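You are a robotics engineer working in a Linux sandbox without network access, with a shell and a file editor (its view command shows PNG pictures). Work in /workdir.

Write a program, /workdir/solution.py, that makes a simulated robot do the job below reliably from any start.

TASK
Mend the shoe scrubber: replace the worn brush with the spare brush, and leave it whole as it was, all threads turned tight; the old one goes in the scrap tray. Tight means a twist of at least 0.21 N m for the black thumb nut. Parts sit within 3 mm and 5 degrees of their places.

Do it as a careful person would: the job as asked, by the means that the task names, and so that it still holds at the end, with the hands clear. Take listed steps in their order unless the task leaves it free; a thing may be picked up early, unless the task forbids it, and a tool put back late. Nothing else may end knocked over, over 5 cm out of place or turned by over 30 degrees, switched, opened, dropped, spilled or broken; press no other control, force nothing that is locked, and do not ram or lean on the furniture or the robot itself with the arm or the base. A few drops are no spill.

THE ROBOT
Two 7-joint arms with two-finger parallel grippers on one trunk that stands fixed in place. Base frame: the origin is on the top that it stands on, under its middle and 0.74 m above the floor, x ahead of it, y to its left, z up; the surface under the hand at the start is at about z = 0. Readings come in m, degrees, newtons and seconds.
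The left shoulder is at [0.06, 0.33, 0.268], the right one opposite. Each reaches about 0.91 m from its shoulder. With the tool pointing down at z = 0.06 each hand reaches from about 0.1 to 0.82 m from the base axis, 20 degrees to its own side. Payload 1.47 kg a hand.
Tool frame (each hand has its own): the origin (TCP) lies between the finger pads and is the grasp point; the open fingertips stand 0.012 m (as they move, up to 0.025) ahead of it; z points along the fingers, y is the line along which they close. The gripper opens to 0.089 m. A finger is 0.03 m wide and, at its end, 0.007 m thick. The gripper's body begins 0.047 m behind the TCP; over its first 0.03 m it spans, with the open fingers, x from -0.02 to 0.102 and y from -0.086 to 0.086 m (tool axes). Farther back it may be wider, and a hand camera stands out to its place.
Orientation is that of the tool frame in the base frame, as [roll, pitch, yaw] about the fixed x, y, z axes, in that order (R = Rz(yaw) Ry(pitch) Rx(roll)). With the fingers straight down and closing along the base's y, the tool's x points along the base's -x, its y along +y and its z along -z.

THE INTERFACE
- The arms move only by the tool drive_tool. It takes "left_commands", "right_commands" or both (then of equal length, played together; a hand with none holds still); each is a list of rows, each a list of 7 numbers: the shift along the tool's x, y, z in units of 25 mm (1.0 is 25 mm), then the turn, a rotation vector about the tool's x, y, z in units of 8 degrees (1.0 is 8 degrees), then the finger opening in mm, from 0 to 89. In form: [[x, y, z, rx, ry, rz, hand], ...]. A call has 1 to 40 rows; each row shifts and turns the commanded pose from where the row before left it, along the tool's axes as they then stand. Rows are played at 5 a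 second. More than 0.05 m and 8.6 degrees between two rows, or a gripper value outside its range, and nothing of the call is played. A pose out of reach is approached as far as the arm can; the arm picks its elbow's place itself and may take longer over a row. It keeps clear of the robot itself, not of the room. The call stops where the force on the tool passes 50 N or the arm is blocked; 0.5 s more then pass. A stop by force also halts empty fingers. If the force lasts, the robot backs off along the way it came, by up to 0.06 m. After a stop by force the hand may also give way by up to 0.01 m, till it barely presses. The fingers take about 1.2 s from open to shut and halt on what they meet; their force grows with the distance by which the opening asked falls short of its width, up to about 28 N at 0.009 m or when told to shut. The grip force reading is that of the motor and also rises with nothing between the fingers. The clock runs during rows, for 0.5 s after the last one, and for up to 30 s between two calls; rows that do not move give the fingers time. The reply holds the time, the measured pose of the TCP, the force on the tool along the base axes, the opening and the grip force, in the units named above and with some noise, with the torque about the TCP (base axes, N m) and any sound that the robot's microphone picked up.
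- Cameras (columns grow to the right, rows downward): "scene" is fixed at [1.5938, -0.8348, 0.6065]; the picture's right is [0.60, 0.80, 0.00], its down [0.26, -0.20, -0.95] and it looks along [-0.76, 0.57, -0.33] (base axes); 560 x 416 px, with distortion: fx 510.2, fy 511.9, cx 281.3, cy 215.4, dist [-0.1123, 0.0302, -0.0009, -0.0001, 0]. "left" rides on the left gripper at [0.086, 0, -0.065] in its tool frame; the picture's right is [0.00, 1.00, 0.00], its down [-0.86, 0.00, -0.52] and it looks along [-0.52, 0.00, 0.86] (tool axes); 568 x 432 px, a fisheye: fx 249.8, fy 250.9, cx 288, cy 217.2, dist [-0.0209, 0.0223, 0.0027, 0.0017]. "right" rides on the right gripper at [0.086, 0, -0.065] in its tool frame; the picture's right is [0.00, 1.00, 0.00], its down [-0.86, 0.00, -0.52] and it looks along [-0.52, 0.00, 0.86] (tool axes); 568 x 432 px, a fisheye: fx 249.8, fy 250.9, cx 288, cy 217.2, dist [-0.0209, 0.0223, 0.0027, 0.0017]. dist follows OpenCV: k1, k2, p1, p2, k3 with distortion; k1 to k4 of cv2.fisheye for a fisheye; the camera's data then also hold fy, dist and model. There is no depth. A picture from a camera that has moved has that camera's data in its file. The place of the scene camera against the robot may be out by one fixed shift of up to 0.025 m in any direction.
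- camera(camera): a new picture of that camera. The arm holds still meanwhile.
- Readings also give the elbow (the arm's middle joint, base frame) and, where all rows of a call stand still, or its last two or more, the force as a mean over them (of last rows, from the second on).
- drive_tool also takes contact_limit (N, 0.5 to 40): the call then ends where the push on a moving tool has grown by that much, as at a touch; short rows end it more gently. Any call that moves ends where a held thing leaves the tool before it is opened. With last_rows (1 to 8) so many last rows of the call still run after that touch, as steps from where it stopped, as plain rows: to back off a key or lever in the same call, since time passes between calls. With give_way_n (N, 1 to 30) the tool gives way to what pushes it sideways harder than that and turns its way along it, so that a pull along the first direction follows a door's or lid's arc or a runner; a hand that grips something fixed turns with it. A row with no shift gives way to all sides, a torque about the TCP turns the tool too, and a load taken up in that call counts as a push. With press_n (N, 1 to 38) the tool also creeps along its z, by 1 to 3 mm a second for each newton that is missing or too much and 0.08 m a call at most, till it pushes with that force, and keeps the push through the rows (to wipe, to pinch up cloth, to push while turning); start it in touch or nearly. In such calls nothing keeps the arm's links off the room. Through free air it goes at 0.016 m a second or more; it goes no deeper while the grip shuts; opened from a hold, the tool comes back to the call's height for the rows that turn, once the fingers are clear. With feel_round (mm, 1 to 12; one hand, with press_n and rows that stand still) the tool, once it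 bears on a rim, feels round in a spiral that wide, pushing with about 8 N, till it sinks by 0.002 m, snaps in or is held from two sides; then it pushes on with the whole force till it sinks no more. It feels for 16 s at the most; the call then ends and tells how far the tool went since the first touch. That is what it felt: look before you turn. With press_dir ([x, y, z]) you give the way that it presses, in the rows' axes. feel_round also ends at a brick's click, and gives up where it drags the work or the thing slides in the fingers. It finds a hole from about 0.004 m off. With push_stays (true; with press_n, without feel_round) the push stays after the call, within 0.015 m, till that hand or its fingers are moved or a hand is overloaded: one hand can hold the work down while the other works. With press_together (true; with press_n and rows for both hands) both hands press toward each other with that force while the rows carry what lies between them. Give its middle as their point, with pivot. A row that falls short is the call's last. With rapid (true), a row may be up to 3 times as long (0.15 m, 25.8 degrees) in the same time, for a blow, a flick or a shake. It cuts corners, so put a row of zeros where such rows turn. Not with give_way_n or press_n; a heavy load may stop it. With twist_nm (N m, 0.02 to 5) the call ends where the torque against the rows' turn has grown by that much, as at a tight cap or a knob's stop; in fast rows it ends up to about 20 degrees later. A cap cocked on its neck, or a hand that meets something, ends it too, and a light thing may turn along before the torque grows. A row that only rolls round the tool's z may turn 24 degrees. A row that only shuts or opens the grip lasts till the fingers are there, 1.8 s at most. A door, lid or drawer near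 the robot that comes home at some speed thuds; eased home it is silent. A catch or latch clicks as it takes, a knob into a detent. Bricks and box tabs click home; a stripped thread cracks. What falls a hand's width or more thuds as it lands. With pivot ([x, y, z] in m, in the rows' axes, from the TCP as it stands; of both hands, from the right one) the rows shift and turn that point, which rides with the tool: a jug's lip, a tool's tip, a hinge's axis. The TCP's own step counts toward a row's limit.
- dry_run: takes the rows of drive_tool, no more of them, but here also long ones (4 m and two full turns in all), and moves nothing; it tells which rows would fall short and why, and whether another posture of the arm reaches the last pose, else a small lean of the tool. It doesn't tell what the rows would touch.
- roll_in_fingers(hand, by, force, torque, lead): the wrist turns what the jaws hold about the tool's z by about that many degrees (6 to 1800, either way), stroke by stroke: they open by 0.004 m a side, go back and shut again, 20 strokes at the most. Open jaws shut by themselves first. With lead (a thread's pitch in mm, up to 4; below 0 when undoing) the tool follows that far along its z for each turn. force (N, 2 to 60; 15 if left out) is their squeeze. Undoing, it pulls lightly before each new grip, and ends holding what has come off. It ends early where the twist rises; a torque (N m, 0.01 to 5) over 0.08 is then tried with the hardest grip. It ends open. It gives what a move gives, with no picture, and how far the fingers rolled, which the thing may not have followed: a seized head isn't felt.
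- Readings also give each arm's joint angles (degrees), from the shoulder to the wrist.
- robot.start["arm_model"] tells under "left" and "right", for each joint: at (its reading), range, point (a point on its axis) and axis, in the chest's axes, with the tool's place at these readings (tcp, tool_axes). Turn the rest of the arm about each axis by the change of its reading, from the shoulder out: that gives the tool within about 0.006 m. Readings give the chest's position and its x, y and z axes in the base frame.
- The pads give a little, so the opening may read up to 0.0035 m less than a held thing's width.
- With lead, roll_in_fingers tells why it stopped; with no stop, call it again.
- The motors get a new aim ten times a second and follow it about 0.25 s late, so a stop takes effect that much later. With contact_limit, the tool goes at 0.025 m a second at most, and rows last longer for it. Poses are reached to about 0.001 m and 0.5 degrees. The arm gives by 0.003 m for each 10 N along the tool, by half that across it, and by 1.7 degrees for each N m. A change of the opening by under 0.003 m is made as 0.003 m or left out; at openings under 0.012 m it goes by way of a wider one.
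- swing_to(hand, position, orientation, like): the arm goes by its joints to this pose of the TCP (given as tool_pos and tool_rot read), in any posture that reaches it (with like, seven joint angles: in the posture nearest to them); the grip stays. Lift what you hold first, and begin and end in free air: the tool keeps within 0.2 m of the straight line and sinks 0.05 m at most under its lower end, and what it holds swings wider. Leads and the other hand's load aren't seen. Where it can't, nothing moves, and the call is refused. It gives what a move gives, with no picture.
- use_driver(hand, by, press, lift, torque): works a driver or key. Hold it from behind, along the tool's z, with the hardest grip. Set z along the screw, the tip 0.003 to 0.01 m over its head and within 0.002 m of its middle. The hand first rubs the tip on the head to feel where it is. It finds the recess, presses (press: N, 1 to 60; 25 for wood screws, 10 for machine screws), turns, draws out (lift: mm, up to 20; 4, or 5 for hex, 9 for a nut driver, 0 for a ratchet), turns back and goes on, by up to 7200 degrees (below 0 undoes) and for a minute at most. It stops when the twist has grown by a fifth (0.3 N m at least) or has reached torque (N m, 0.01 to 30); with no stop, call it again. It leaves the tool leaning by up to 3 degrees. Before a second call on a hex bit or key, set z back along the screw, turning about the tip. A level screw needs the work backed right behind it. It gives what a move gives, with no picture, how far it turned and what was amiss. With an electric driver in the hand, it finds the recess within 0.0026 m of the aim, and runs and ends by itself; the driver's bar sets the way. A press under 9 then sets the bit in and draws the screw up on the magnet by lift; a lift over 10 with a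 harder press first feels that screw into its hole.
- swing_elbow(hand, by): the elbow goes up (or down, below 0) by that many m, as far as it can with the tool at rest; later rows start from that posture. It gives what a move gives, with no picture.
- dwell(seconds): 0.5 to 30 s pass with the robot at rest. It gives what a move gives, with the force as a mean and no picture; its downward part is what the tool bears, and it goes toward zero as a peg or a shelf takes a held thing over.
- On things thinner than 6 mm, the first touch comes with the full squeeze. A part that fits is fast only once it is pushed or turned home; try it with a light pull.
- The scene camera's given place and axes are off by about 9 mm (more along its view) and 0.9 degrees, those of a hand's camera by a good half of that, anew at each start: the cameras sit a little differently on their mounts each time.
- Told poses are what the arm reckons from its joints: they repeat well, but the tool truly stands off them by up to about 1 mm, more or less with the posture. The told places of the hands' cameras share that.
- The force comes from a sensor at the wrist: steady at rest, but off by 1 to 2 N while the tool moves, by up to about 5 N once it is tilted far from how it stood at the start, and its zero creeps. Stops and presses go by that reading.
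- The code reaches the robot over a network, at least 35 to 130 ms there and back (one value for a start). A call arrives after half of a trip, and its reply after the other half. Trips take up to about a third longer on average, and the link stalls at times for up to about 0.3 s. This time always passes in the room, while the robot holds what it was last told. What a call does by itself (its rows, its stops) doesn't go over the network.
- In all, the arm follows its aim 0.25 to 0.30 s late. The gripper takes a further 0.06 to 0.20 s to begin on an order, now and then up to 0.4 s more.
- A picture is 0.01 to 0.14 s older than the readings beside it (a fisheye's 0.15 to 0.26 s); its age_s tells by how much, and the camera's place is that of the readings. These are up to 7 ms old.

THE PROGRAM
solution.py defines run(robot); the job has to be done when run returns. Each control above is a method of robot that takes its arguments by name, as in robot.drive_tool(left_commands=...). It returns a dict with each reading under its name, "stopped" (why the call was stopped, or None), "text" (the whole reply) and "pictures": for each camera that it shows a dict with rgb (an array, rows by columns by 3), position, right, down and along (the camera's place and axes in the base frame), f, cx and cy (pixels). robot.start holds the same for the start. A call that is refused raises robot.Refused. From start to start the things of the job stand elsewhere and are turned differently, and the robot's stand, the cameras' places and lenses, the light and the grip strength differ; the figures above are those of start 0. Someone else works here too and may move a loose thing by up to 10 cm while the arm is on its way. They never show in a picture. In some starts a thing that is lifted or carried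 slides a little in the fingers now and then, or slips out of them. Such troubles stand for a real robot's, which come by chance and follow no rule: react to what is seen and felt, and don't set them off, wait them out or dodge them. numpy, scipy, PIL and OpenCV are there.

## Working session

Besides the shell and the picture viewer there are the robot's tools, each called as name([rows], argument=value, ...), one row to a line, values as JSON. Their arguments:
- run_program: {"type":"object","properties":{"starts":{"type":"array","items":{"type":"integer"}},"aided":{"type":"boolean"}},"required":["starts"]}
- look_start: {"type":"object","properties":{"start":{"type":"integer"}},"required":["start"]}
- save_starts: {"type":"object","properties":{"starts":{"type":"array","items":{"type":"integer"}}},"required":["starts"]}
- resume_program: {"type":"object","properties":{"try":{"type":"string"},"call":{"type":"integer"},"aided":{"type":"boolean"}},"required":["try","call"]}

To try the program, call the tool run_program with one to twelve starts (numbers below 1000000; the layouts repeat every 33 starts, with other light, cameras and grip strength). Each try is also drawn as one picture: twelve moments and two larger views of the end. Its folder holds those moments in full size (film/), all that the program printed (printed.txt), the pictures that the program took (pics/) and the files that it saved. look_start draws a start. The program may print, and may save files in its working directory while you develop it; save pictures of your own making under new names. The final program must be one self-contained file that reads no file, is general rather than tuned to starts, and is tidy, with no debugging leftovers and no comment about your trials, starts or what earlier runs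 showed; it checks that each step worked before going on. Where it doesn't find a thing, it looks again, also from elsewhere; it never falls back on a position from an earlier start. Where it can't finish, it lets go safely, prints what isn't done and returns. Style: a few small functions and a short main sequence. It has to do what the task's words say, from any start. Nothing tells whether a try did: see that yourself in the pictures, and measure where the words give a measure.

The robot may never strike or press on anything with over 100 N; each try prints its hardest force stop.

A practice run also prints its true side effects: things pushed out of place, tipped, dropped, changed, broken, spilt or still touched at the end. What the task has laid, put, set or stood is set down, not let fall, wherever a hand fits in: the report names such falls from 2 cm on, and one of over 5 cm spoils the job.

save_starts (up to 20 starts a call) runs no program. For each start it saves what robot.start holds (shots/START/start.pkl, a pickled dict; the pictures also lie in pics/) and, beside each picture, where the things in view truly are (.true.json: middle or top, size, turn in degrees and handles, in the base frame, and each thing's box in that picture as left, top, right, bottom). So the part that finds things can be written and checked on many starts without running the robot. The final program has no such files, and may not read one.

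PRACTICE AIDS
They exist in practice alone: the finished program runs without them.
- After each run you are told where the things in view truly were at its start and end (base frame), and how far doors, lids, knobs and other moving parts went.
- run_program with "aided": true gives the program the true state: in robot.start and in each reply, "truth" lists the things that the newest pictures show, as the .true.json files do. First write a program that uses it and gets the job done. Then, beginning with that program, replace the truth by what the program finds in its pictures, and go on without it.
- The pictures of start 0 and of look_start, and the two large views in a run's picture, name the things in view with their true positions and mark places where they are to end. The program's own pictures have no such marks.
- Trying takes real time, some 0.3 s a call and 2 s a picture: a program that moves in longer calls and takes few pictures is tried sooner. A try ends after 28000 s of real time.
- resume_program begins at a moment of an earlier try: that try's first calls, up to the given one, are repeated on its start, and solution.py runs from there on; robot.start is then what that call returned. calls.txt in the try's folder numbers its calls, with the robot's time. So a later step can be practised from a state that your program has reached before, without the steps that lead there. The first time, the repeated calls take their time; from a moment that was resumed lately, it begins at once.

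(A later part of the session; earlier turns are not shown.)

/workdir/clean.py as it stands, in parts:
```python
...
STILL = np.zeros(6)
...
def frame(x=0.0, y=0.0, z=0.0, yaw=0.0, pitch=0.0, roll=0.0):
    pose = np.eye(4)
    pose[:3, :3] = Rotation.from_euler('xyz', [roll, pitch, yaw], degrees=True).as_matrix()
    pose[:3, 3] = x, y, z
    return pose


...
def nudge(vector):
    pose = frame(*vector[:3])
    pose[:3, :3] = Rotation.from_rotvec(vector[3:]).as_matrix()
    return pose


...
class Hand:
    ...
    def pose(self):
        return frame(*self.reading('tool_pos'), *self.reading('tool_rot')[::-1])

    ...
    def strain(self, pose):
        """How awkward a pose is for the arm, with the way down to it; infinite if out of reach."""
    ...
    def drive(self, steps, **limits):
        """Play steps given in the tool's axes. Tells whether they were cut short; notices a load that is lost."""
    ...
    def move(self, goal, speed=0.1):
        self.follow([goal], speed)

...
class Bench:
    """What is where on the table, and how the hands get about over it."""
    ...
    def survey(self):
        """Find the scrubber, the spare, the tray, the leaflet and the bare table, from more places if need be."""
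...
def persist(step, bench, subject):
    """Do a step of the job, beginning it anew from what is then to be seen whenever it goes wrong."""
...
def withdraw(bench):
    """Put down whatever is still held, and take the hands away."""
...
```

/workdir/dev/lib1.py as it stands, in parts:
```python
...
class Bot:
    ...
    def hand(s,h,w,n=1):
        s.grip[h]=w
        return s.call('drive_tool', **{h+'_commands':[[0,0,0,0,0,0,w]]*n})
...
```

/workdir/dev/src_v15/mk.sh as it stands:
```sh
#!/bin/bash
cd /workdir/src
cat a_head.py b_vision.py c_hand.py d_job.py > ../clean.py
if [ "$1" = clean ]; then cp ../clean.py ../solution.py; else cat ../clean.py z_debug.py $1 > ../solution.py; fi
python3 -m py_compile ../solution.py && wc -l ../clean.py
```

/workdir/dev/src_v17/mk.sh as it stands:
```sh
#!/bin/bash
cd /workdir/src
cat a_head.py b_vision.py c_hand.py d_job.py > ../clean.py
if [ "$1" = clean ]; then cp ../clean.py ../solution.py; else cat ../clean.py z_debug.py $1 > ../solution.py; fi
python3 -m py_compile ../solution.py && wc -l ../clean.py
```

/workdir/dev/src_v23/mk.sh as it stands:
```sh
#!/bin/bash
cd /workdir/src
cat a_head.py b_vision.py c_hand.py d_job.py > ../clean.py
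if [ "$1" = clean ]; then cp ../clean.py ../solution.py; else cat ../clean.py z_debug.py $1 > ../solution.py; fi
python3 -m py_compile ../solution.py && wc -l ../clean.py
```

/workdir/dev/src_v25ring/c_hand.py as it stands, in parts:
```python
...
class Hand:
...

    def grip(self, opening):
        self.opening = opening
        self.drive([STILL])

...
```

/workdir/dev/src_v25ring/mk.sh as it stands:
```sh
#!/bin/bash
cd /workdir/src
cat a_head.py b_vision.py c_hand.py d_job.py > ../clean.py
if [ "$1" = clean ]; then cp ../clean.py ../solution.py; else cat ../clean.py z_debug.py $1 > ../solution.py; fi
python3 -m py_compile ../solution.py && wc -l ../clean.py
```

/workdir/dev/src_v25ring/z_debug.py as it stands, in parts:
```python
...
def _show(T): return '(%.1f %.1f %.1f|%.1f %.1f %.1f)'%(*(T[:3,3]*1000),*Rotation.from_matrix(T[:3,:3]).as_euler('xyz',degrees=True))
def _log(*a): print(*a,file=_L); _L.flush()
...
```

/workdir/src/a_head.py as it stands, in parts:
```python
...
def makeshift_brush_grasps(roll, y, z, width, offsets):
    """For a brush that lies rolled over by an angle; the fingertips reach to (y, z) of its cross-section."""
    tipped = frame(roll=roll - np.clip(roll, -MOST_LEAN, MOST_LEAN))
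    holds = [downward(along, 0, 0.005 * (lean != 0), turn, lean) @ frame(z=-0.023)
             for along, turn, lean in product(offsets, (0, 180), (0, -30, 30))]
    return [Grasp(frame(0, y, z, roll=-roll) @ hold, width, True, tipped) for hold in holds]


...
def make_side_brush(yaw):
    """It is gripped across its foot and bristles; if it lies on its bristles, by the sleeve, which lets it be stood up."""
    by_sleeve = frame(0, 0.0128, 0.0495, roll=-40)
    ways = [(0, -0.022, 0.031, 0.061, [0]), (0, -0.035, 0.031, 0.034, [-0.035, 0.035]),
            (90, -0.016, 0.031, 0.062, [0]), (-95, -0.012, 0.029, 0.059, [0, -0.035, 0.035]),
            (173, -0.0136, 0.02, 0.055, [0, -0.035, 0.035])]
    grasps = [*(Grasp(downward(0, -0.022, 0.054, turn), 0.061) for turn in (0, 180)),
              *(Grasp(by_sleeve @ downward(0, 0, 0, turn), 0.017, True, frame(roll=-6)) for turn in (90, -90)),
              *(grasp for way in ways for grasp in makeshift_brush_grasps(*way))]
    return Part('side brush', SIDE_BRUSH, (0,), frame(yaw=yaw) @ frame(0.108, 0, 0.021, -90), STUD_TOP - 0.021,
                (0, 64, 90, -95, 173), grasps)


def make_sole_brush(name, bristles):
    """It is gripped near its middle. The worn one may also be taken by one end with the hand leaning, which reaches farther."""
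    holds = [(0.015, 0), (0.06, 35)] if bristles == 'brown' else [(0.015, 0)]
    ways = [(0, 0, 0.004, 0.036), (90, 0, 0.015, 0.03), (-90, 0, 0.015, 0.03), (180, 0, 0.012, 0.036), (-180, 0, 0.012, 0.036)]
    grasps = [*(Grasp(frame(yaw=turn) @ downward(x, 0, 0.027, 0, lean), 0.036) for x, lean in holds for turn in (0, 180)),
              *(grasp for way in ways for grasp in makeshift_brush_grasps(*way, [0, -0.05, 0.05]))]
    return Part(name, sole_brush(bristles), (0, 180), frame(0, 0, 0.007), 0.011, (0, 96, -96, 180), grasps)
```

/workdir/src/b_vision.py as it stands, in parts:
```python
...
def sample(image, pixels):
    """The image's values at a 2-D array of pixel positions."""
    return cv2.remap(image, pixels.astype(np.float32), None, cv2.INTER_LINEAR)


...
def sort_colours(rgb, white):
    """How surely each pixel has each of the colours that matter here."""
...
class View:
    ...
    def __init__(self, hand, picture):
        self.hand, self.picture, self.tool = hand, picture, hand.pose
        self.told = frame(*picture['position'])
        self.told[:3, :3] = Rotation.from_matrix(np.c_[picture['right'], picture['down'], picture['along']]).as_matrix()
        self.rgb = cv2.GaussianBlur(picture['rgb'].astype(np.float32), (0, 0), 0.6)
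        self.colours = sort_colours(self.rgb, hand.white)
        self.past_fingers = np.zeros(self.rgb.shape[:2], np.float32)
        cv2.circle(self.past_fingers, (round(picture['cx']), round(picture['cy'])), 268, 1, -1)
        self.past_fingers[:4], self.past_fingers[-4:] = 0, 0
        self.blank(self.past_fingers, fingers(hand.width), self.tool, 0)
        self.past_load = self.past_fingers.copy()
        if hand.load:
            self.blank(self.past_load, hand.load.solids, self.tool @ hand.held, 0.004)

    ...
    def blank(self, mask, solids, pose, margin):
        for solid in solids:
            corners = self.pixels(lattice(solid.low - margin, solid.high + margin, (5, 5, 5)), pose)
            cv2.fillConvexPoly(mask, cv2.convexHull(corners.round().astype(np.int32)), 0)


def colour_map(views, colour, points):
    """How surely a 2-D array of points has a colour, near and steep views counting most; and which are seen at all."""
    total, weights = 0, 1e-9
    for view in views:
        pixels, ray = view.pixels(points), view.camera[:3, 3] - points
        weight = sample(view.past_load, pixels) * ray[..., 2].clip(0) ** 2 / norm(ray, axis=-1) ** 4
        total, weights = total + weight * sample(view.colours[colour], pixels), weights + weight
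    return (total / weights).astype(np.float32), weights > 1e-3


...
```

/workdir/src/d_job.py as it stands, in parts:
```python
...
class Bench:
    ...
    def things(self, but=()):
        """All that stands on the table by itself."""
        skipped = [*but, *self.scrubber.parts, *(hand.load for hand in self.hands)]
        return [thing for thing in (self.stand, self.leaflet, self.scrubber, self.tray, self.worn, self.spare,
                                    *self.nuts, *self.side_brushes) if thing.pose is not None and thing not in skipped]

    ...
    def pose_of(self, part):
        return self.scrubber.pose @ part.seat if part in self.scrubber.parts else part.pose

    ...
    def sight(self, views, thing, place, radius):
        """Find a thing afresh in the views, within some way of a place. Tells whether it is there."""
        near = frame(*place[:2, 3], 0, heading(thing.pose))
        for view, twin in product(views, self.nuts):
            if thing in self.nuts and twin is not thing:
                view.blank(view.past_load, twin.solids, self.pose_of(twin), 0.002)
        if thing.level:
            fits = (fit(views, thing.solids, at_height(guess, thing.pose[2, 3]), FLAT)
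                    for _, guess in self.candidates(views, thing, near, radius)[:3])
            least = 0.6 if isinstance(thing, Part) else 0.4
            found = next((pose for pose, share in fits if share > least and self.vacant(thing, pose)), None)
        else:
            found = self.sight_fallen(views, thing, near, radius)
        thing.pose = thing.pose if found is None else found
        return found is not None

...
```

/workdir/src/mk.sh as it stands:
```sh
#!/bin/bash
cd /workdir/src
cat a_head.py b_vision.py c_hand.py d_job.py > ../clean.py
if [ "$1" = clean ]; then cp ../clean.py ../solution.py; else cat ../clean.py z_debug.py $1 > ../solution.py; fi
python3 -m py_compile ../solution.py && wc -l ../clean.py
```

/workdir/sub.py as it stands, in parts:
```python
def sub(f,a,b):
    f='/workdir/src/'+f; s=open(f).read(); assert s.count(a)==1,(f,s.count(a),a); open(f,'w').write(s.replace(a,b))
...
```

View /workdir/v/a.png

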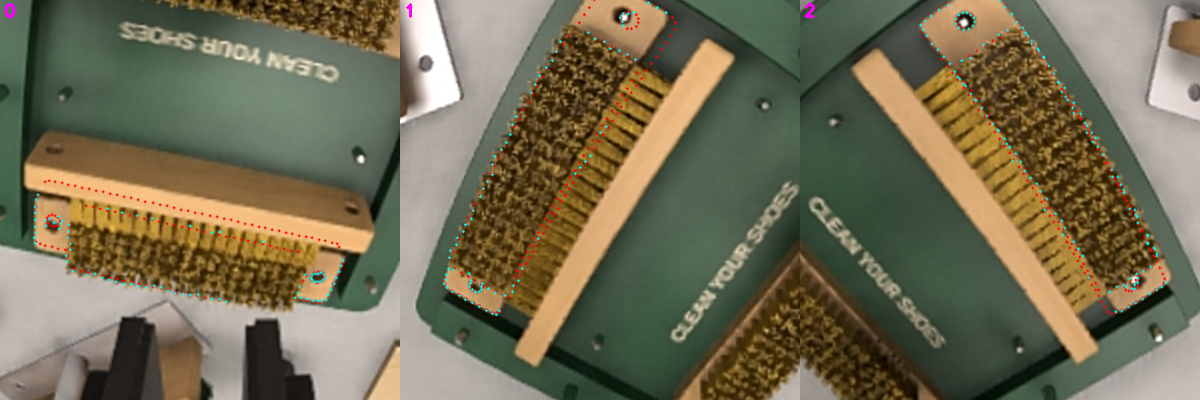

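```bash
cd /workdir; cp -r src dev/src_v26; cd src; PYTHONPATH=.. python3 - <<'E'
from sub import *
V='b_vision.py'; J='d_job.py'; A='a_head.py'
sub(V,'''        self.colours = sort_colours(self.rgb, hand.white)
''','''        self.colours = sort_colours(self.rgb, hand.white)
        self.unexplained = {colour: shown.copy() for colour, shown in self.colours.items()}
''')
sub(V,'''            cv2.fillConvexPoly(mask, cv2.convexHull(corners.round().astype(np.int32)), 0)
''','''            cv2.fillConvexPoly(mask, cv2.convexHull(corners.round().astype(np.int32)), 0)

    def explain(self, thing):
        """Keep the colours of a thing whose place is known from drawing a search for another."""
        for solid in thing.solids:
            if solid.colour not in (None, 'any', 'steel'):
                self.blank(self.unexplained[solid.colour.replace('green', 'moss')], [solid], thing.pose, 0.001)
''')
sub(V,"sample(view.colours[colour], pixels), weights + weight","sample(view.unexplained[colour], pixels), weights + weight")
sub(J,'''        for view, twin in product(views, self.nuts):
            if thing in self.nuts and twin is not thing:
                view.blank(view.past_load, twin.solids, self.pose_of(twin), 0.002)
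''','''        for view, other in product(views, self.things(but=[thing]) if isinstance(thing, Part) else []):
            view.explain(other)
''')
sub(A,'''    ways = [(0, 0, 0.004, 0.036), (90, 0, 0.015, 0.03), (-90, 0, 0.015, 0.03), (180, 0, 0.012, 0.036), (-180, 0, 0.012, 0.036)]
''','''    along, ends = [0, -0.05, 0.05], [-0.081, 0.081]
    ways = [(0, 0, 0.004, 0.036, along), *((roll, 0, 0.012, 0.036, along) for roll in (180, -180)),
            *((roll, 0, *way) for roll in (90, -90) for way in ((0.015, 0.03, along), (0.006, 0.0115, ends)))]
''')
sub(A,"makeshift_brush_grasps(*way, [0, -0.05, 0.05]))]","makeshift_brush_grasps(*way))]")
E
cd ../dev; sed -i 's/b,t,views=setup(d,g); near=frame(\*g\[.place.\]\[:2,3\]); H=\[\]/&; [v.explain(o) for v in views for o in b.things([t])]/' w4.py; python3 w4.py 026_start229 39 54 .245 .102; cat why.py | cut -c1-240
```

```text
14 last 43 False
    h18 st1 rank 2 vac 1 0.40 (236 112 37|96 0 86)->(231 102 24|98 0 90) share 0.61 res 0.83 foot 0.0 vac 1
    h3 st2 rank 1 vac 1 0.55 (236 102 22|-96 0 -90)->(231 102 24|-98 -0 -90) share 0.61 res 0.83 foot 0.0 vac 1
15 last 46 False
    h33 st1 rank 1 vac 1 0.38 (231 92 52|96 0 86)->(232 102 23|98 1 90) share 0.70 res 0.90 foot 0.0 vac 1
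    h3 st1 rank 1 vac 1 0.59 (231 102 22|96 0 86)->(232 102 23|98 1 90) share 0.70 res 0.90 foot 0.0 vac 1
16 last 49 False
    h48 st2 rank 1 vac 1 0.32 (255 115 67|-96 0 -86)->(228 100 20|-93 -1 -90) share 0.69 res 0.73 foot 0.1 vac 1
    h3 st2 rank 1 vac 1 0.65 (235 105 22|-96 0 -90)->(229 100 20|-92 -1 -90) share 0.67 res 0.73 foot 0.3 vac 1
18 last 55 True
    h48 st2 rank 1 vac 1 0.32 (245 100 67|-96 0 -90)->(233 102 27|-91 -1 -90) share 0.71 res 0.98 foot 0.0 vac 1
    h33 st1 rank 1 vac 1 0.50 (240 100 52|96 0 86)->(233 102 27|91 1 90) share 0.71 res 0.98 foot 0.0 vac 1
from sg import *
from collections import Counter
def why(b,t):
    out=[]
    for hand,g in product(b.hands,t.grasps):
        if not g.makeshift: continue
        p=t.pose@g.pose
        if tilt(p)<=128: continue
        B=hand_balls(g.width+0.019); low=(moved(p,B[:,:3])[:,2]-B[:,3]).min()
        gaps=b.gaps([p,at_height(p,HOVER)],B,[t])
        if hand.strain(p)<np.inf: out.append((round(min(low+.001,gaps[:-8].min())*1000),hand.name[0],'lean %.0f low %.0f gap %.0f ball %d'%(180-tilt(p),low*1000,gaps[:-8].min()*1000,gaps[:-8].argmin())))
    return sorted(out,reverse=True)[:4]
if __name__=='__main__':
  for run in sys.argv[1:]:
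    last={}
    for d,k,g in cases(run): last[g['name']]=(d,k,g)
    for d,k,g in last.values():
        b,t,views=setup(d,g)
        for h in b.hands: h.calibrated=True
        _,h,gr,ok=b.best_grasp(t,t.pose)
        if h is None: print(run,k,t.name,sh(t.pose),why(b,t))
```

```bash
cd /workdir/src; PYTHONPATH=.. python3 - <<'E'
from sub import *
sub('c_hand.py','''    def grip(self, opening):
        self.opening = opening
''','''    def grip(self, opening):
        self.opening = max(opening, 0.0)
''')
E
cat p11.py p13.py | cut -c1-250; cat ../dev/mc.py | cut -c1-200
```

```text
# repeated drops
_PLAN=[('spare',2),('nut',4),('side',3)]
def _run(robot):
    bench=Bench(robot); bench.survey(); rng=np.random.default_rng(int(robot.start['pictures']['left']['rgb'].sum()))
    for hand in reversed(bench.hands): persist(Bench.calibrate,bench,hand)
    for kind,n in _PLAN:
        part=dict(spare=bench.spare,nut=bench.nuts[0],side=bench.side_brushes[0])[kind]
        for k in range(n):
            t0=robot.t
            try:
                seated=part in bench.scrubber.parts
                hand=persist(take,bench,part)
                a=hand.pose; b=bench.parking_places(hand)[0][1]@inv(hand.held) if seated else bench.places(part)[0]@inv(hand.held)
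                u=rng.uniform(0.1,1 if kind!='spare' else .3); p=a.copy(); p[:2,3]=a[:2,3]+u*(b[:2,3]-a[:2,3])
                if hand.strain(p)<np.inf: bench.travel(hand,p)
                tl=rng.uniform(0,25); ax=rng.uniform(0,6.28) if kind=='nut' else rng.choice([0,np.pi])
                p=hand.pose; hand.move(p@nudge(np.radians([0,0,0,tl*np.cos(ax),tl*np.sin(ax),0])))
                part.pose,part.level,hand.load=frame(*(hand.pose@hand.held)[:2,3]),False,None
                _log('DROP',kind,_show(hand.pose),'on scrubber at',_show(inv(bench.scrubber.pose)@part.pose))
                w=hand.opening; hand.grip(hand.width+.008); hand.drive([STILL]*3); hand.grip(w); hand.move(p)
                def settle(bench,part):
                    if not part.level and not bench.hand_with(part): bench.locate(bench.nearest_hand(part),part)
                    if not part.level: take_off(bench,part)
                persist(settle,bench,part)
                print('OK',kind,k,'%.0f s'%(robot.t-t0)); _log('RECOVERED')
            except Trouble as e:
                print('FAILED',kind,k,e); _log('FAILED',e)
                if any(h.load for h in bench.hands): withdraw(bench)
                break
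    withdraw(bench)

# forced drops in the whole job
_D=dict(rng=None,at=None,lift=None,count={},prob=0.45)
def _dropper(s,h,k):
    b=_B[0]; hand=[x for x in b.hands if x.name==h][0]; D=_D
    if D['rng'] is None: D['rng']=np.random.default_rng(int(s.start['pictures']['left']['rgb'].sum()))
    rng=D['rng']
    if not hand.load or hand.grasp.makeshift: return
    names=[]; f=sys._getframe(1)
    while f: names.append(f.f_code.co_name); f=f.f_back
    if 'withdraw' in names: return
    if D['lift'] is not hand.gripped:
        D['lift']=hand.gripped; n=D['count'].get(id(hand.load),0)
        D['at']=s.t+rng.uniform(3,7) if n<1 and rng.random()<D['prob'] else None
    rows=k[h+'_commands']
    if D['at'] and s.t+len(rows)*.2+.8>D['at'] and 'contact_limit' not in k:
        D['count'][id(hand.load)]=1
        cut=int(np.clip((D['at']-s.t)/.2,0,len(rows)-1)); w=rows[0][6]; D['at']=None
        R=rows[:cut]+[r[:6]+[min(w+26,89)] for r in rows[cut:cut+3]]+[[0,0,0,0,0,0,min(w+26,89)]]*3
        s.r.drive_tool(**{**k,h+'_commands':R[:40]})
        o=s.r.drive_tool(**{h+'_commands':[[0,0,0,0,0,0,w]]*4}); s.n+=2
        o['stopped']='the held thing left the tool'; _log('DROP',hand.load.name,names[3:7]); print('DROP',hand.load.name)
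        return o
_hook[0]=_dropper
from t6 import *
from collections import Counter
import warnings; warnings.simplefilter('ignore')
rng=np.random.default_rng(1); N=Counter(); F=Counter(); W=[]
for st in range(33):
    b=setup(st); b.spare.pose=None
    for p,k in ((b.nuts[0],'nut'),(b.side_brushes[0],'side'),(b.worn,'sole')):
        b.scrubber.parts.remove(p)
        n=0
        while n<int(sys.argv[1]):
            si=rng.integers(len(p.stances)); xy=b.scrubber.pose[:2,3]+[.06,0]+rng.normal(0,[.13,.2])
            pose=frame(*xy,0,rng.uniform(0,360))@p.stances[si]
            if k=='nut': pose=pose@frame(yaw=rng.uniform(0,360))
            p.pose=pose
            if xy[0]<.04 or xy[0]>b.leaflet.pose[0,3]+.05 or xy[1]<-.4 or b.gaps([pose],np.pad(p.skin,((0,0),(0,1))),but=[p]).min()<=0.0005: continue
            n+=1; key=k,round(tilt(pose)); N[key]+=1
            _,h,g,ok=b.best_grasp(p,pose)
            if h is None:
                F[key]+=1; near=min(b.things([p]),key=lambda t:distance(moved(inv(t.pose)@pose,p.skin),t.solids).min()); W.append((k,near.name))
        p.pose=None
print({k:'%d/%d'%(F[k],N[k]) for k in sorted(N)},sum(F.values())/sum(N.values())); print(Counter(W))
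```

```bash
cd /workdir/src; cat > p14.py <<'E'

# repeated drops over the stripped scrubber
def _run(robot):
    bench=Bench(robot); bench.survey(); rng=np.random.default_rng(int(robot.start['pictures']['left']['rgb'].sum()))
    for hand in reversed(bench.hands): persist(Bench.calibrate,bench,hand)
    for part in bench.nuts+bench.side_brushes: persist(take_off,bench,part)
    persist(scrap,bench,bench.worn)
    for kind,part,n in (('spare',bench.spare,3),('side',bench.side_brushes[0],3),('nut',bench.nuts[0],3)):
        try:
            for k in range(n):
                t0=robot.t
                hand,choice=persist(bring,bench,part)
                p=hand.pose; p[:2,3]+=rng.normal(0,.035 if k else .004,2); p[2,3]-=rng.uniform(0,.07) if kind=='spare' else 0
                if hand.strain(p)<np.inf: hand.move(p)
                tl=rng.uniform(0,12); ax=rng.uniform(0,6.28) if kind=='nut' else rng.choice([0,np.pi])
                p=hand.pose; hand.move(p@nudge(np.radians([0,0,0,tl*np.cos(ax),tl*np.sin(ax),0])))
                part.pose,part.level,hand.load=frame(*(hand.pose@hand.held)[:2,3]),False,None
                _log('DROP',kind,_show(hand.pose),'on scrubber at',_show(inv(bench.scrubber.pose)@part.pose))
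                w=hand.opening; hand.grip(hand.width+.008); hand.drive([STILL]*3); hand.grip(w); hand.move(p)
                persist(take_off,bench,part)
                print('OK',kind,k,'%.0f s'%(robot.t-t0)); _log('RECOVERED')
            if kind=='spare': persist(put_on,bench,part)
            if kind=='side': [persist(put_on,bench,q) for q in bench.side_brushes]
        except Trouble as e:
            print('FAILED',kind,k,e); _log('FAILED',e)
            break
    withdraw(bench)
_p=print
def print(*a): _p(*a) if not str(a[0]).startswith('Trying') else None
E
./mk.sh p14.py
```

```text
1320 ../clean.py
```

run_program(starts=[1,9,12,20,27,32], aided=true)

```text
start 1: the program crashed; ended at 4 s after 1 calls; force stops 0; side effects: none; picture: runs/027_start1/film.png
truly, at the start (base frame, m): shoe scrubber base middle [0.313, 0.134, 0.048], turned -93.0 degrees; spare brush middle [0.363, 0.414, 0.028], turned 81.0 degrees; yellow sole brush middle [0.239, 0.138, 0.023], turned -93.0 degrees; yellow sole brush middle [0.387, 0.13, 0.023], turned -93.0 degrees; green side brush middle [0.318, 0.223, 0.052], turned 87.0 degrees; green side brush middle [0.308, 0.045, 0.052], turned -93.0 degrees; black thumb nut middle [0.319, 0.242, 0.093], turned -93.0 degrees; black thumb nut middle [0.307, 0.026, 0.093], turned -93.0 degrees; worn brush middle [0.313, 0.134, 0.023], turned -93.0 degrees; scrap top [0.398, -0.16, 0.004], turned -121.0 degrees; shoe scrubber leaflet middle [0.59, 0.214, 0.133], turned -98.0 degrees; scrap tray middle [0.398, -0.16, 0.018], turned -121.0 degrees; brush rest middle [0.381, 0.495, 0.008], turned -84.0 degrees
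truly, at the end (base frame, m): shoe scrubber base middle [0.313, 0.134, 0.048], turned -93.0 degrees; spare brush middle [0.363, 0.414, 0.028], turned 81.0 degrees; yellow sole brush middle [0.239, 0.138, 0.023], turned -93.0 degrees; yellow sole brush middle [0.387, 0.13, 0.023], turned -93.0 degrees; green side brush middle [0.318, 0.223, 0.052], turned 87.0 degrees; green side brush middle [0.308, 0.045, 0.052], turned -93.0 degrees; black thumb nut middle [0.319, 0.242, 0.093], turned -93.0 degrees; black thumb nut middle [0.307, 0.026, 0.093], turned -93.0 degrees; worn brush middle [0.313, 0.134, 0.023], turned -93.0 degrees; scrap top [0.398, -0.16, 0.004], turned -121.0 degrees; shoe scrubber leaflet middle [0.59, 0.214, 0.133], turned -98.0 degrees; scrap tray middle [0.398, -0.16, 0.018], turned -121.0 degrees
Traceback (most recent call last):
  File "solution.py", line 1382, in run
    try: _run(_R(robot))
         ~~~~^^^^^^^^^^^
  File "solution.py", line 1389, in _run
    bench=Bench(robot); bench.survey(); rng=np.random.default_rng(int(robot.start['pictures']['left']['rgb'].sum()))
                        ~~~~~~~~~~~~^^
  File "solution.py", line 1360, in w
    try: r=fn(*a,**k)
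           ~~^^^^^^^^
  File "solution.py", line 874, in survey
    hand.go_home()
    ~~~~~~~~~~~~^^
  File "solution.py", line 710, in go_home
    if not self.swing(self.home):
           ~~~~~~~~~~^^^^^^^^^^^
  File "solution.py", line 702, in swing
    self.readings = self.robot.swing_to(hand=self.name, position=pose[:3, 3].tolist(), like=EASY_POSTURE,
                    ~~~~~~~~~~~~~~~~~~~^^^^^^^^^^^^^^^^^^^^^^^^^^^^^^^^^^^^^^^^^^^^^^^^^^^^^^^^^^^^^^^^^^
  File "solution.py", line 1343, in swing_to
    _log('  #%d t%.0f %s swing'%(s.n,s.t,h[0]),np.round(np.array(o[h+'_tool_pos'])*1000,1).tolist(),o[h+'_tool_rot'],'q',[round(x) for x in o[h+'_joint angles']],o['stopped']); return o
    ~~~~^^^^^^^^^^^^^^^^^^^^^^^^^^^^^^^^^^^^^^^^^^^^^^^^^^^^^^^^^^^^^^^^^^^^^^^^^^^^^^^^^^^^^^^^^^^^^^^^^^^^^^^^^^^^^^^^^^^^^^^^^^^^^^^^^^^^^^^^^^^^^^^^^^^^^^^^^^^^^^^^^^^^^^^
  File "solution.py", line 1327, in _log
    def _log(*a): print(*a,file=_L); _L.flush()
                  ~~~~~^^^^^^^^^^^^
TypeError: print() got an unexpected keyword argument 'file'

During handling of the above exception, another exception occurred:

Traceback (most recent call last):
  File "solution.py", line 1383, in run
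    except Exception: _log(traceback.format_exc()); print(traceback.format_exc()[-600:])
                      ~~~~^^^^^^^^^^^^^^^^^^^^^^^^
  File "solution.py", line 1327, in _log
    def _log(*a): print(*a,file=_L); _L.flush()
                  ~~~~~^^^^^^^^^^^^
TypeError: print() got an unexpected keyword argument 'file'

start 9: the program crashed; ended at 2 s after 1 calls; force stops 0; side effects: none; picture: runs/027_start9/film.png
truly, at the start (base frame, m): shoe scrubber base middle [0.26, 0.02, 0.048], turned -126.0 degrees; spare brush middle [0.349, 0.384, 0.026], turned 63.0 degrees; yellow sole brush middle [0.2, 0.064, 0.023], turned -126.0 degrees; yellow sole brush middle [0.319, -0.024, 0.023], turned -126.0 degrees; green side brush middle [0.313, 0.092, 0.052], turned 54.0 degrees; green side brush middle [0.207, -0.052, 0.052], turned -126.0 degrees; black thumb nut middle [0.324, 0.107, 0.093], turned -126.0 degrees; black thumb nut middle [0.196, -0.067, 0.093], turned -126.0 degrees; worn brush middle [0.26, 0.02, 0.023], turned -126.0 degrees; scrap top [0.44, -0.291, 0.004], turned -86.0 degrees; shoe scrubber leaflet middle [0.567, 0.072, 0.133], turned -95.0 degrees; brush rest middle [0.395, 0.338, 0.008], turned -91.0 degrees; scrap tray middle [0.44, -0.291, 0.018], turned -86.0 degrees
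truly, at the end (base frame, m): shoe scrubber base middle [0.26, 0.02, 0.048], turned -126.0 degrees; spare brush middle [0.349, 0.384, 0.026], turned 63.0 degrees; yellow sole brush middle [0.2, 0.064, 0.023], turned -126.0 degrees; yellow sole brush middle [0.319, -0.024, 0.023], turned -126.0 degrees; green side brush middle [0.313, 0.092, 0.052], turned 54.0 degrees; green side brush middle [0.207, -0.052, 0.052], turned -126.0 degrees; black thumb nut middle [0.324, 0.107, 0.093], turned -126.0 degrees; black thumb nut middle [0.196, -0.067, 0.093], turned -126.0 degrees; worn brush middle [0.26, 0.02, 0.023], turned -126.0 degrees; scrap top [0.44, -0.291, 0.004], turned -86.0 degrees; shoe scrubber leaflet middle [0.567, 0.072, 0.133], turned -95.0 degrees; brush rest middle [0.395, 0.338, 0.008], turned -91.0 degrees; scrap tray middle [0.44, -0.291, 0.018], turned -86.0 degrees
lt_rng(int(robot.start['pictures']['left']['rgb'].sum()))
                        ~~~~~~~~~~~~^^
  File "solution.py", line 1360, in w
    try: r=fn(*a,**k)
           ~~^^^^^^^^
  File "solution.py", line 874, in survey
    hand.go_home()
    ~~~~~~~~~~~~^^
  File "solution.py", line 709, in go_home
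    self.rise(HIGH)
    ~~~~~~~~~^^^^^^
  File "solution.py", line 697, in rise
    self.move(at_height(self.pose, height), 0.12)
    ~~~~~~~~~^^^^^^^^^^^^^^^^^^^^^^^^^^^^^^^^^^^^
  File "solution.py", line 668, in move
    self.follow([goal], speed)
    ~~~~~~~~~~~^^^^^^^^^^^^^^^
  File "solution.py", line 665, in follow
    return self.drive(steps + [STILL], rapid=turn > 8, **limits)
           ~~~~~~~~~~^^^^^^^^^^^^^^^^^^^^^^^^^^^^^^^^^^^^^^^^^^^
  File "solution.py", line 650, in drive
    self.readings = self.robot.drive_tool(**{f'{self.name}_commands': rows[first:first + 40]}, **limits)
                    ~~~~~~~~~~~~~~~~~~~~~^^^^^^^^^^^^^^^^^^^^^^^^^^^^^^^^^^^^^^^^^^^^^^^^^^^^^^^^^^^^^^^
  File "solution.py", line 1354, in drive_tool
    _log('  #%d t%.0f %s %s n%d'%(s.n,s.t,h[0],'<'.join(names),len(k[h+'_commands'])),np.round(np.array(o[h+'_tool_pos'])*1000,1).tolist(),o[h+'_tool_rot'],'F',o[h+'_wrist_force'],'Tz',o[h+'_torque'][2],'w',o[h+'_gripper_width'],'q',[round(x) for x in o[h+'_joint angles']],note[:330])
    ~~~~^^^^^^^^^^^^^^^^^^^^^^^^^^^^^^^^^^^^^^^^^^^^^^^^^^^^^^^^^^^^^^^^^^^^^^^^^^^^^^^^^^^^^^^^^^^^^^^^^^^^^^^^^^^^^^^^^^^^^^^^^^^^^^^^^^^^^^^^^^^^^^^^^^^^^^^^^^^^^^^^^^^^^^^^^^^^^^^^^^^^^^^^^^^^^^^^^^^^^^^^^^^^^^^^^^^^^^^^^^^^^^^^^^^^^^^^^^^^^^^^^^^^^^^^^^^^^^^^^^^^^^^^^^^^^^^^^^^^^
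  File "solution.py", line 1327, in _log
    def _log(*a): print(*a,file=_L); _L.flush()
                  ~~~~~^^^^^^^^^^^^
TypeError: print() got an unexpected keyword argument 'file'

During handling of the above exception, another exception occurred:

Traceback (most recent call last):
  File "solution.py", line 1383, in run
    except Exception: _log(traceback.format_exc()); print(traceback.format_exc()[-600:])
                      ~~~~^^^^^^^^^^^^^^^^^^^^^^^^
  File "solution.py", line 1327, in _log
    def _log(*a): print(*a,file=_L); _L.flush()
                  ~~~~~^^^^^^^^^^^^
TypeError: print() got an unexpected keyword argument 'file'

start 12: the program crashed; ended at 2 s after 1 calls; force stops 0; side effects: none; picture: runs/027_start12/film.png
truly, at the start (base frame, m): shoe scrubber base middle [0.199, 0.098, 0.048], turned -87.0 degrees; spare brush middle [0.371, 0.507, 0.027], turned 95.0 degrees; yellow sole brush middle [0.125, 0.094, 0.023], turned -87.0 degrees; yellow sole brush middle [0.273, 0.101, 0.023], turned -87.0 degrees; green side brush middle [0.195, 0.186, 0.052], turned 93.0 degrees; green side brush middle [0.203, 0.009, 0.052], turned -87.0 degrees; black thumb nut middle [0.194, 0.205, 0.093], turned -87.0 degrees; black thumb nut middle [0.204, -0.01, 0.093], turned -87.0 degrees; worn brush middle [0.199, 0.098, 0.023], turned -87.0 degrees; scrap top [0.369, -0.199, 0.004], turned -100.0 degrees; brush rest middle [0.393, 0.417, 0.008], turned -83.0 degrees; shoe scrubber leaflet middle [0.591, 0.151, 0.133], turned -87.0 degrees; scrap tray middle [0.369, -0.199, 0.018], turned -100.0 degrees
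truly, at the end (base frame, m): shoe scrubber base middle [0.199, 0.098, 0.048], turned -87.0 degrees; spare brush middle [0.371, 0.507, 0.027], turned 95.0 degrees; yellow sole brush middle [0.125, 0.094, 0.023], turned -87.0 degrees; yellow sole brush middle [0.273, 0.101, 0.023], turned -87.0 degrees; green side brush middle [0.195, 0.186, 0.052], turned 93.0 degrees; green side brush middle [0.203, 0.009, 0.052], turned -87.0 degrees; black thumb nut middle [0.194, 0.205, 0.093], turned -87.0 degrees; black thumb nut middle [0.204, -0.01, 0.093], turned -87.0 degrees; worn brush middle [0.199, 0.098, 0.023], turned -87.0 degrees; scrap top [0.369, -0.199, 0.004], turned -100.0 degrees; shoe scrubber leaflet middle [0.591, 0.151, 0.133], turned -87.0 degrees; brush rest middle [0.393, 0.417, 0.008], turned -83.0 degrees; scrap tray middle [0.369, -0.199, 0.018], turned -100.0 degrees
lt_rng(int(robot.start['pictures']['left']['rgb'].sum()))
                        ~~~~~~~~~~~~^^
  File "solution.py", line 1360, in w
    try: r=fn(*a,**k)
           ~~^^^^^^^^
  File "solution.py", line 874, in survey
    hand.go_home()
    ~~~~~~~~~~~~^^
  File "solution.py", line 709, in go_home
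    self.rise(HIGH)
    ~~~~~~~~~^^^^^^
  File "solution.py", line 697, in rise
    self.move(at_height(self.pose, height), 0.12)
    ~~~~~~~~~^^^^^^^^^^^^^^^^^^^^^^^^^^^^^^^^^^^^
  File "solution.py", line 668, in move
    self.follow([goal], speed)
    ~~~~~~~~~~~^^^^^^^^^^^^^^^
  File "solution.py", line 665, in follow
    return self.drive(steps + [STILL], rapid=turn > 8, **limits)
           ~~~~~~~~~~^^^^^^^^^^^^^^^^^^^^^^^^^^^^^^^^^^^^^^^^^^^
  File "solution.py", line 650, in drive
    self.readings = self.robot.drive_tool(**{f'{self.name}_commands': rows[first:first + 40]}, **limits)
                    ~~~~~~~~~~~~~~~~~~~~~^^^^^^^^^^^^^^^^^^^^^^^^^^^^^^^^^^^^^^^^^^^^^^^^^^^^^^^^^^^^^^^
  File "solution.py", line 1354, in drive_tool
    _log('  #%d t%.0f %s %s n%d'%(s.n,s.t,h[0],'<'.join(names),len(k[h+'_commands'])),np.round(np.array(o[h+'_tool_pos'])*1000,1).tolist(),o[h+'_tool_rot'],'F',o[h+'_wrist_force'],'Tz',o[h+'_torque'][2],'w',o[h+'_gripper_width'],'q',[round(x) for x in o[h+'_joint angles']],note[:330])
    ~~~~^^^^^^^^^^^^^^^^^^^^^^^^^^^^^^^^^^^^^^^^^^^^^^^^^^^^^^^^^^^^^^^^^^^^^^^^^^^^^^^^^^^^^^^^^^^^^^^^^^^^^^^^^^^^^^^^^^^^^^^^^^^^^^^^^^^^^^^^^^^^^^^^^^^^^^^^^^^^^^^^^^^^^^^^^^^^^^^^^^^^^^^^^^^^^^^^^^^^^^^^^^^^^^^^^^^^^^^^^^^^^^^^^^^^^^^^^^^^^^^^^^^^^^^^^^^^^^^^^^^^^^^^^^^^^^^^^^^^^
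  File "solution.py", line 1327, in _log
    def _log(*a): print(*a,file=_L); _L.flush()
                  ~~~~~^^^^^^^^^^^^
TypeError: print() got an unexpected keyword argument 'file'

During handling of the above exception, another exception occurred:

Traceback (most recent call last):
  File "solution.py", line 1383, in run
    except Exception: _log(traceback.format_exc()); print(traceback.format_exc()[-600:])
                      ~~~~^^^^^^^^^^^^^^^^^^^^^^^^
  File "solution.py", line 1327, in _log
    def _log(*a): print(*a,file=_L); _L.flush()
                  ~~~~~^^^^^^^^^^^^
TypeError: print() got an unexpected keyword argument 'file'

start 20: the program crashed; ended at 1 s after 1 calls; force stops 0; side effects: none; picture: runs/027_start20/film.png
truly, at the start (base frame, m): shoe scrubber base middle [0.185, 0.033, 0.048], turned -89.0 degrees; spare brush middle [0.394, 0.404, 0.023], turned -126.0 degrees; yellow sole brush middle [0.111, 0.031, 0.023], turned -89.0 degrees; yellow sole brush middle [0.259, 0.034, 0.023], turned -89.0 degrees; green side brush middle [0.183, 0.122, 0.052], turned 91.0 degrees; green side brush middle [0.187, -0.056, 0.052], turned -89.0 degrees; black thumb nut middle [0.183, 0.141, 0.093], turned -89.0 degrees; black thumb nut middle [0.187, -0.075, 0.094], turned -89.0 degrees; worn brush middle [0.185, 0.033, 0.023], turned -89.0 degrees; scrap top [0.387, -0.308, 0.004], turned -72.0 degrees; shoe scrubber leaflet middle [0.619, -0.013, 0.133], turned -88.0 degrees; scrap tray middle [0.387, -0.308, 0.018], turned -72.0 degrees; brush rest middle [0.429, 0.345, 0.008], turned -106.0 degrees
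truly, at the end (base frame, m): shoe scrubber base middle [0.185, 0.033, 0.048], turned -89.0 degrees; spare brush middle [0.394, 0.404, 0.023], turned -126.0 degrees; yellow sole brush middle [0.111, 0.031, 0.023], turned -89.0 degrees; yellow sole brush middle [0.259, 0.034, 0.023], turned -89.0 degrees; green side brush middle [0.183, 0.122, 0.052], turned 91.0 degrees; green side brush middle [0.187, -0.056, 0.052], turned -89.0 degrees; black thumb nut middle [0.183, 0.141, 0.093], turned -89.0 degrees; black thumb nut middle [0.187, -0.075, 0.094], turned -89.0 degrees; worn brush middle [0.185, 0.033, 0.023], turned -89.0 degrees; scrap top [0.387, -0.308, 0.004], turned -72.0 degrees; shoe scrubber leaflet middle [0.619, -0.013, 0.133], turned -88.0 degrees; scrap tray middle [0.387, -0.308, 0.018], turned -72.0 degrees; brush rest middle [0.429, 0.345, 0.008], turned -106.0 degrees
lt_rng(int(robot.start['pictures']['left']['rgb'].sum()))
                        ~~~~~~~~~~~~^^
  File "solution.py", line 1360, in w
    try: r=fn(*a,**k)
           ~~^^^^^^^^
  File "solution.py", line 874, in survey
    hand.go_home()
    ~~~~~~~~~~~~^^
  File "solution.py", line 709, in go_home
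    self.rise(HIGH)
    ~~~~~~~~~^^^^^^
  File "solution.py", line 697, in rise
    self.move(at_height(self.pose, height), 0.12)
    ~~~~~~~~~^^^^^^^^^^^^^^^^^^^^^^^^^^^^^^^^^^^^
  File "solution.py", line 668, in move
    self.follow([goal], speed)
    ~~~~~~~~~~~^^^^^^^^^^^^^^^
  File "solution.py", line 665, in follow
    return self.drive(steps + [STILL], rapid=turn > 8, **limits)
           ~~~~~~~~~~^^^^^^^^^^^^^^^^^^^^^^^^^^^^^^^^^^^^^^^^^^^
  File "solution.py", line 650, in drive
    self.readings = self.robot.drive_tool(**{f'{self.name}_commands': rows[first:first + 40]}, **limits)
                    ~~~~~~~~~~~~~~~~~~~~~^^^^^^^^^^^^^^^^^^^^^^^^^^^^^^^^^^^^^^^^^^^^^^^^^^^^^^^^^^^^^^^
  File "solution.py", line 1354, in drive_tool
    _log('  #%d t%.0f %s %s n%d'%(s.n,s.t,h[0],'<'.join(names),len(k[h+'_commands'])),np.round(np.array(o[h+'_tool_pos'])*1000,1).tolist(),o[h+'_tool_rot'],'F',o[h+'_wrist_force'],'Tz',o[h+'_torque'][2],'w',o[h+'_gripper_width'],'q',[round(x) for x in o[h+'_joint angles']],note[:330])
    ~~~~^^^^^^^^^^^^^^^^^^^^^^^^^^^^^^^^^^^^^^^^^^^^^^^^^^^^^^^^^^^^^^^^^^^^^^^^^^^^^^^^^^^^^^^^^^^^^^^^^^^^^^^^^^^^^^^^^^^^^^^^^^^^^^^^^^^^^^^^^^^^^^^^^^^^^^^^^^^^^^^^^^^^^^^^^^^^^^^^^^^^^^^^^^^^^^^^^^^^^^^^^^^^^^^^^^^^^^^^^^^^^^^^^^^^^^^^^^^^^^^^^^^^^^^^^^^^^^^^^^^^^^^^^^^^^^^^^^^^^
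  File "solution.py", line 1327, in _log
    def _log(*a): print(*a,file=_L); _L.flush()
                  ~~~~~^^^^^^^^^^^^
TypeError: print() got an unexpected keyword argument 'file'

During handling of the above exception, another exception occurred:

Traceback (most recent call last):
  File "solution.py", line 1383, in run
    except Exception: _log(traceback.format_exc()); print(traceback.format_exc()[-600:])
                      ~~~~^^^^^^^^^^^^^^^^^^^^^^^^
  File "solution.py", line 1327, in _log
    def _log(*a): print(*a,file=_L); _L.flush()
                  ~~~~~^^^^^^^^^^^^
TypeError: print() got an unexpected keyword argument 'file'

start 27: the program crashed; ended at 2 s after 1 calls; force stops 0; side effects: none; picture: runs/027_start27/film.png
truly, at the start (base frame, m): shoe scrubber base middle [0.239, 0.013, 0.048], turned -63.0 degrees; spare brush middle [0.387, 0.328, 0.031], turned 100.0 degrees; yellow sole brush middle [0.173, -0.021, 0.023], turned -63.0 degrees; yellow sole brush middle [0.305, 0.046, 0.023], turned -63.0 degrees; green side brush middle [0.199, 0.092, 0.052], turned 117.0 degrees; green side brush middle [0.28, -0.066, 0.052], turned -63.0 degrees; black thumb nut middle [0.19, 0.109, 0.093], turned -63.0 degrees; black thumb nut middle [0.288, -0.083, 0.094], turned -63.0 degrees; worn brush middle [0.239, 0.013, 0.023], turned -63.0 degrees; scrap top [0.425, -0.317, 0.004], turned -102.0 degrees; shoe scrubber leaflet middle [0.6, 0.068, 0.133], turned -94.0 degrees; scrap tray middle [0.425, -0.317, 0.018], turned -102.0 degrees; brush rest middle [0.404, 0.306, 0.008], turned -72.0 degrees
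truly, at the end (base frame, m): shoe scrubber base middle [0.239, 0.013, 0.048], turned -63.0 degrees; spare brush middle [0.387, 0.328, 0.031], turned 100.0 degrees; yellow sole brush middle [0.173, -0.021, 0.023], turned -63.0 degrees; yellow sole brush middle [0.305, 0.046, 0.023], turned -63.0 degrees; green side brush middle [0.199, 0.092, 0.052], turned 117.0 degrees; green side brush middle [0.28, -0.066, 0.052], turned -63.0 degrees; black thumb nut middle [0.19, 0.109, 0.093], turned -63.0 degrees; black thumb nut middle [0.288, -0.083, 0.094], turned -63.0 degrees; worn brush middle [0.239, 0.013, 0.023], turned -63.0 degrees; scrap top [0.425, -0.317, 0.004], turned -102.0 degrees; scrap tray middle [0.425, -0.317, 0.018], turned -102.0 degrees; shoe scrubber leaflet middle [0.6, 0.068, 0.133], turned -94.0 degrees; brush rest middle [0.404, 0.306, 0.008], turned -72.0 degrees
lt_rng(int(robot.start['pictures']['left']['rgb'].sum()))
                        ~~~~~~~~~~~~^^
  File "solution.py", line 1360, in w
    try: r=fn(*a,**k)
           ~~^^^^^^^^
  File "solution.py", line 874, in survey
    hand.go_home()
    ~~~~~~~~~~~~^^
  File "solution.py", line 709, in go_home
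    self.rise(HIGH)
    ~~~~~~~~~^^^^^^
  File "solution.py", line 697, in rise
    self.move(at_height(self.pose, height), 0.12)
    ~~~~~~~~~^^^^^^^^^^^^^^^^^^^^^^^^^^^^^^^^^^^^
  File "solution.py", line 668, in move
    self.follow([goal], speed)
    ~~~~~~~~~~~^^^^^^^^^^^^^^^
  File "solution.py", line 665, in follow
    return self.drive(steps + [STILL], rapid=turn > 8, **limits)
           ~~~~~~~~~~^^^^^^^^^^^^^^^^^^^^^^^^^^^^^^^^^^^^^^^^^^^
  File "solution.py", line 650, in drive
    self.readings = self.robot.drive_tool(**{f'{self.name}_commands': rows[first:first + 40]}, **limits)
                    ~~~~~~~~~~~~~~~~~~~~~^^^^^^^^^^^^^^^^^^^^^^^^^^^^^^^^^^^^^^^^^^^^^^^^^^^^^^^^^^^^^^^
  File "solution.py", line 1354, in drive_tool
    _log('  #%d t%.0f %s %s n%d'%(s.n,s.t,h[0],'<'.join(names),len(k[h+'_commands'])),np.round(np.array(o[h+'_tool_pos'])*1000,1).tolist(),o[h+'_tool_rot'],'F',o[h+'_wrist_force'],'Tz',o[h+'_torque'][2],'w',o[h+'_gripper_width'],'q',[round(x) for x in o[h+'_joint angles']],note[:330])
    ~~~~^^^^^^^^^^^^^^^^^^^^^^^^^^^^^^^^^^^^^^^^^^^^^^^^^^^^^^^^^^^^^^^^^^^^^^^^^^^^^^^^^^^^^^^^^^^^^^^^^^^^^^^^^^^^^^^^^^^^^^^^^^^^^^^^^^^^^^^^^^^^^^^^^^^^^^^^^^^^^^^^^^^^^^^^^^^^^^^^^^^^^^^^^^^^^^^^^^^^^^^^^^^^^^^^^^^^^^^^^^^^^^^^^^^^^^^^^^^^^^^^^^^^^^^^^^^^^^^^^^^^^^^^^^^^^^^^^^^^^
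  File "solution.py", line 1327, in _log
    def _log(*a): print(*a,file=_L); _L.flush()
                  ~~~~~^^^^^^^^^^^^
TypeError: print() got an unexpected keyword argument 'file'

During handling of the above exception, another exception occurred:

Traceback (most recent call last):
  File "solution.py", line 1383, in run
    except Exception: _log(traceback.format_exc()); print(traceback.format_exc()[-600:])
                      ~~~~^^^^^^^^^^^^^^^^^^^^^^^^
  File "solution.py", line 1327, in _log
    def _log(*a): print(*a,file=_L); _L.flush()
                  ~~~~~^^^^^^^^^^^^
TypeError: print() got an unexpected keyword argument 'file'

start 32: the program crashed; ended at 1 s after 1 calls; force stops 0; side effects: none; picture: runs/027_start32/film.png
truly, at the start (base frame, m): shoe scrubber base middle [0.278, 0.114, 0.048], turned -40.0 degrees; spare brush middle [0.361, 0.464, 0.025], turned 11.0 degrees; yellow sole brush middle [0.231, 0.057, 0.023], turned -40.0 degrees; yellow sole brush middle [0.325, 0.171, 0.023], turned -40.0 degrees; green side brush middle [0.209, 0.171, 0.052], turned 140.0 degrees; green side brush middle [0.346, 0.057, 0.052], turned -40.0 degrees; black thumb nut middle [0.195, 0.183, 0.093], turned -40.0 degrees; black thumb nut middle [0.361, 0.045, 0.094], turned -40.0 degrees; worn brush middle [0.278, 0.114, 0.023], turned -40.0 degrees; scrap top [0.469, -0.207, 0.004], turned -88.0 degrees; brush rest middle [0.407, 0.447, 0.008], turned -101.0 degrees; scrap tray middle [0.469, -0.207, 0.018], turned -88.0 degrees; shoe scrubber leaflet middle [0.581, 0.158, 0.133], turned -88.0 degrees
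truly, at the end (base frame, m): shoe scrubber base middle [0.278, 0.114, 0.048], turned -40.0 degrees; spare brush middle [0.361, 0.464, 0.025], turned 11.0 degrees; yellow sole brush middle [0.231, 0.057, 0.023], turned -40.0 degrees; yellow sole brush middle [0.325, 0.171, 0.023], turned -40.0 degrees; green side brush middle [0.209, 0.171, 0.052], turned 140.0 degrees; green side brush middle [0.346, 0.057, 0.052], turned -40.0 degrees; black thumb nut middle [0.195, 0.183, 0.093], turned -40.0 degrees; black thumb nut middle [0.361, 0.045, 0.094], turned -40.0 degrees; worn brush middle [0.278, 0.114, 0.023], turned -40.0 degrees; scrap top [0.469, -0.207, 0.004], turned -88.0 degrees; brush rest middle [0.407, 0.447, 0.008], turned -101.0 degrees; scrap tray middle [0.469, -0.207, 0.018], turned -88.0 degrees; shoe scrubber leaflet middle [0.581, 0.158, 0.133], turned -88.0 degrees
lt_rng(int(robot.start['pictures']['left']['rgb'].sum()))
                        ~~~~~~~~~~~~^^
  File "solution.py", line 1360, in w
    try: r=fn(*a,**k)
           ~~^^^^^^^^
  File "solution.py", line 874, in survey
    hand.go_home()
    ~~~~~~~~~~~~^^
  File "solution.py", line 709, in go_home
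    self.rise(HIGH)
    ~~~~~~~~~^^^^^^
  File "solution.py", line 697, in rise
    self.move(at_height(self.pose, height), 0.12)
    ~~~~~~~~~^^^^^^^^^^^^^^^^^^^^^^^^^^^^^^^^^^^^
  File "solution.py", line 668, in move
    self.follow([goal], speed)
    ~~~~~~~~~~~^^^^^^^^^^^^^^^
  File "solution.py", line 665, in follow
    return self.drive(steps + [STILL], rapid=turn > 8, **limits)
           ~~~~~~~~~~^^^^^^^^^^^^^^^^^^^^^^^^^^^^^^^^^^^^^^^^^^^
  File "solution.py", line 650, in drive
    self.readings = self.robot.drive_tool(**{f'{self.name}_commands': rows[first:first + 40]}, **limits)
                    ~~~~~~~~~~~~~~~~~~~~~^^^^^^^^^^^^^^^^^^^^^^^^^^^^^^^^^^^^^^^^^^^^^^^^^^^^^^^^^^^^^^^
  File "solution.py", line 1354, in drive_tool
    _log('  #%d t%.0f %s %s n%d'%(s.n,s.t,h[0],'<'.join(names),len(k[h+'_commands'])),np.round(np.array(o[h+'_tool_pos'])*1000,1).tolist(),o[h+'_tool_rot'],'F',o[h+'_wrist_force'],'Tz',o[h+'_torque'][2],'w',o[h+'_gripper_width'],'q',[round(x) for x in o[h+'_joint angles']],note[:330])
    ~~~~^^^^^^^^^^^^^^^^^^^^^^^^^^^^^^^^^^^^^^^^^^^^^^^^^^^^^^^^^^^^^^^^^^^^^^^^^^^^^^^^^^^^^^^^^^^^^^^^^^^^^^^^^^^^^^^^^^^^^^^^^^^^^^^^^^^^^^^^^^^^^^^^^^^^^^^^^^^^^^^^^^^^^^^^^^^^^^^^^^^^^^^^^^^^^^^^^^^^^^^^^^^^^^^^^^^^^^^^^^^^^^^^^^^^^^^^^^^^^^^^^^^^^^^^^^^^^^^^^^^^^^^^^^^^^^^^^^^^^
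  File "solution.py", line 1327, in _log
    def _log(*a): print(*a,file=_L); _L.flush()
                  ~~~~~^^^^^^^^^^^^
TypeError: print() got an unexpected keyword argument 'file'

During handling of the above exception, another exception occurred:

Traceback (most recent call last):
  File "solution.py", line 1383, in run
    except Exception: _log(traceback.format_exc()); print(traceback.format_exc()[-600:])
                      ~~~~^^^^^^^^^^^^^^^^^^^^^^^^
  File "solution.py", line 1327, in _log
    def _log(*a): print(*a,file=_L); _L.flush()
                  ~~~~~^^^^^^^^^^^^
TypeError: print() got an unexpected keyword argument 'file'
```

```bash
cd /workdir/src; head -n -2 p14.py > x && mv x p14.py; sed -i 's/^def _run(robot):/import builtins\ndef print(*a,**k):\n    if not str(a[0]).startswith("Trying"): builtins.print(*a,**k)\ndef _run(robot):/' p14.py; ./mk.sh p14.py; head -8 p14.py | cut -c1-100
```

```text
1320 ../clean.py

# repeated drops over the stripped scrubber
import builtins
def print(*a,**k):
    if not str(a[0]).startswith("Trying"): builtins.print(*a,**k)
def _run(robot):
    bench=Bench(robot); bench.survey(); rng=np.random.default_rng(int(robot.start['pictures']['left'
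    for hand in reversed(bench.hands): persist(Bench.calibrate,bench,hand)
```

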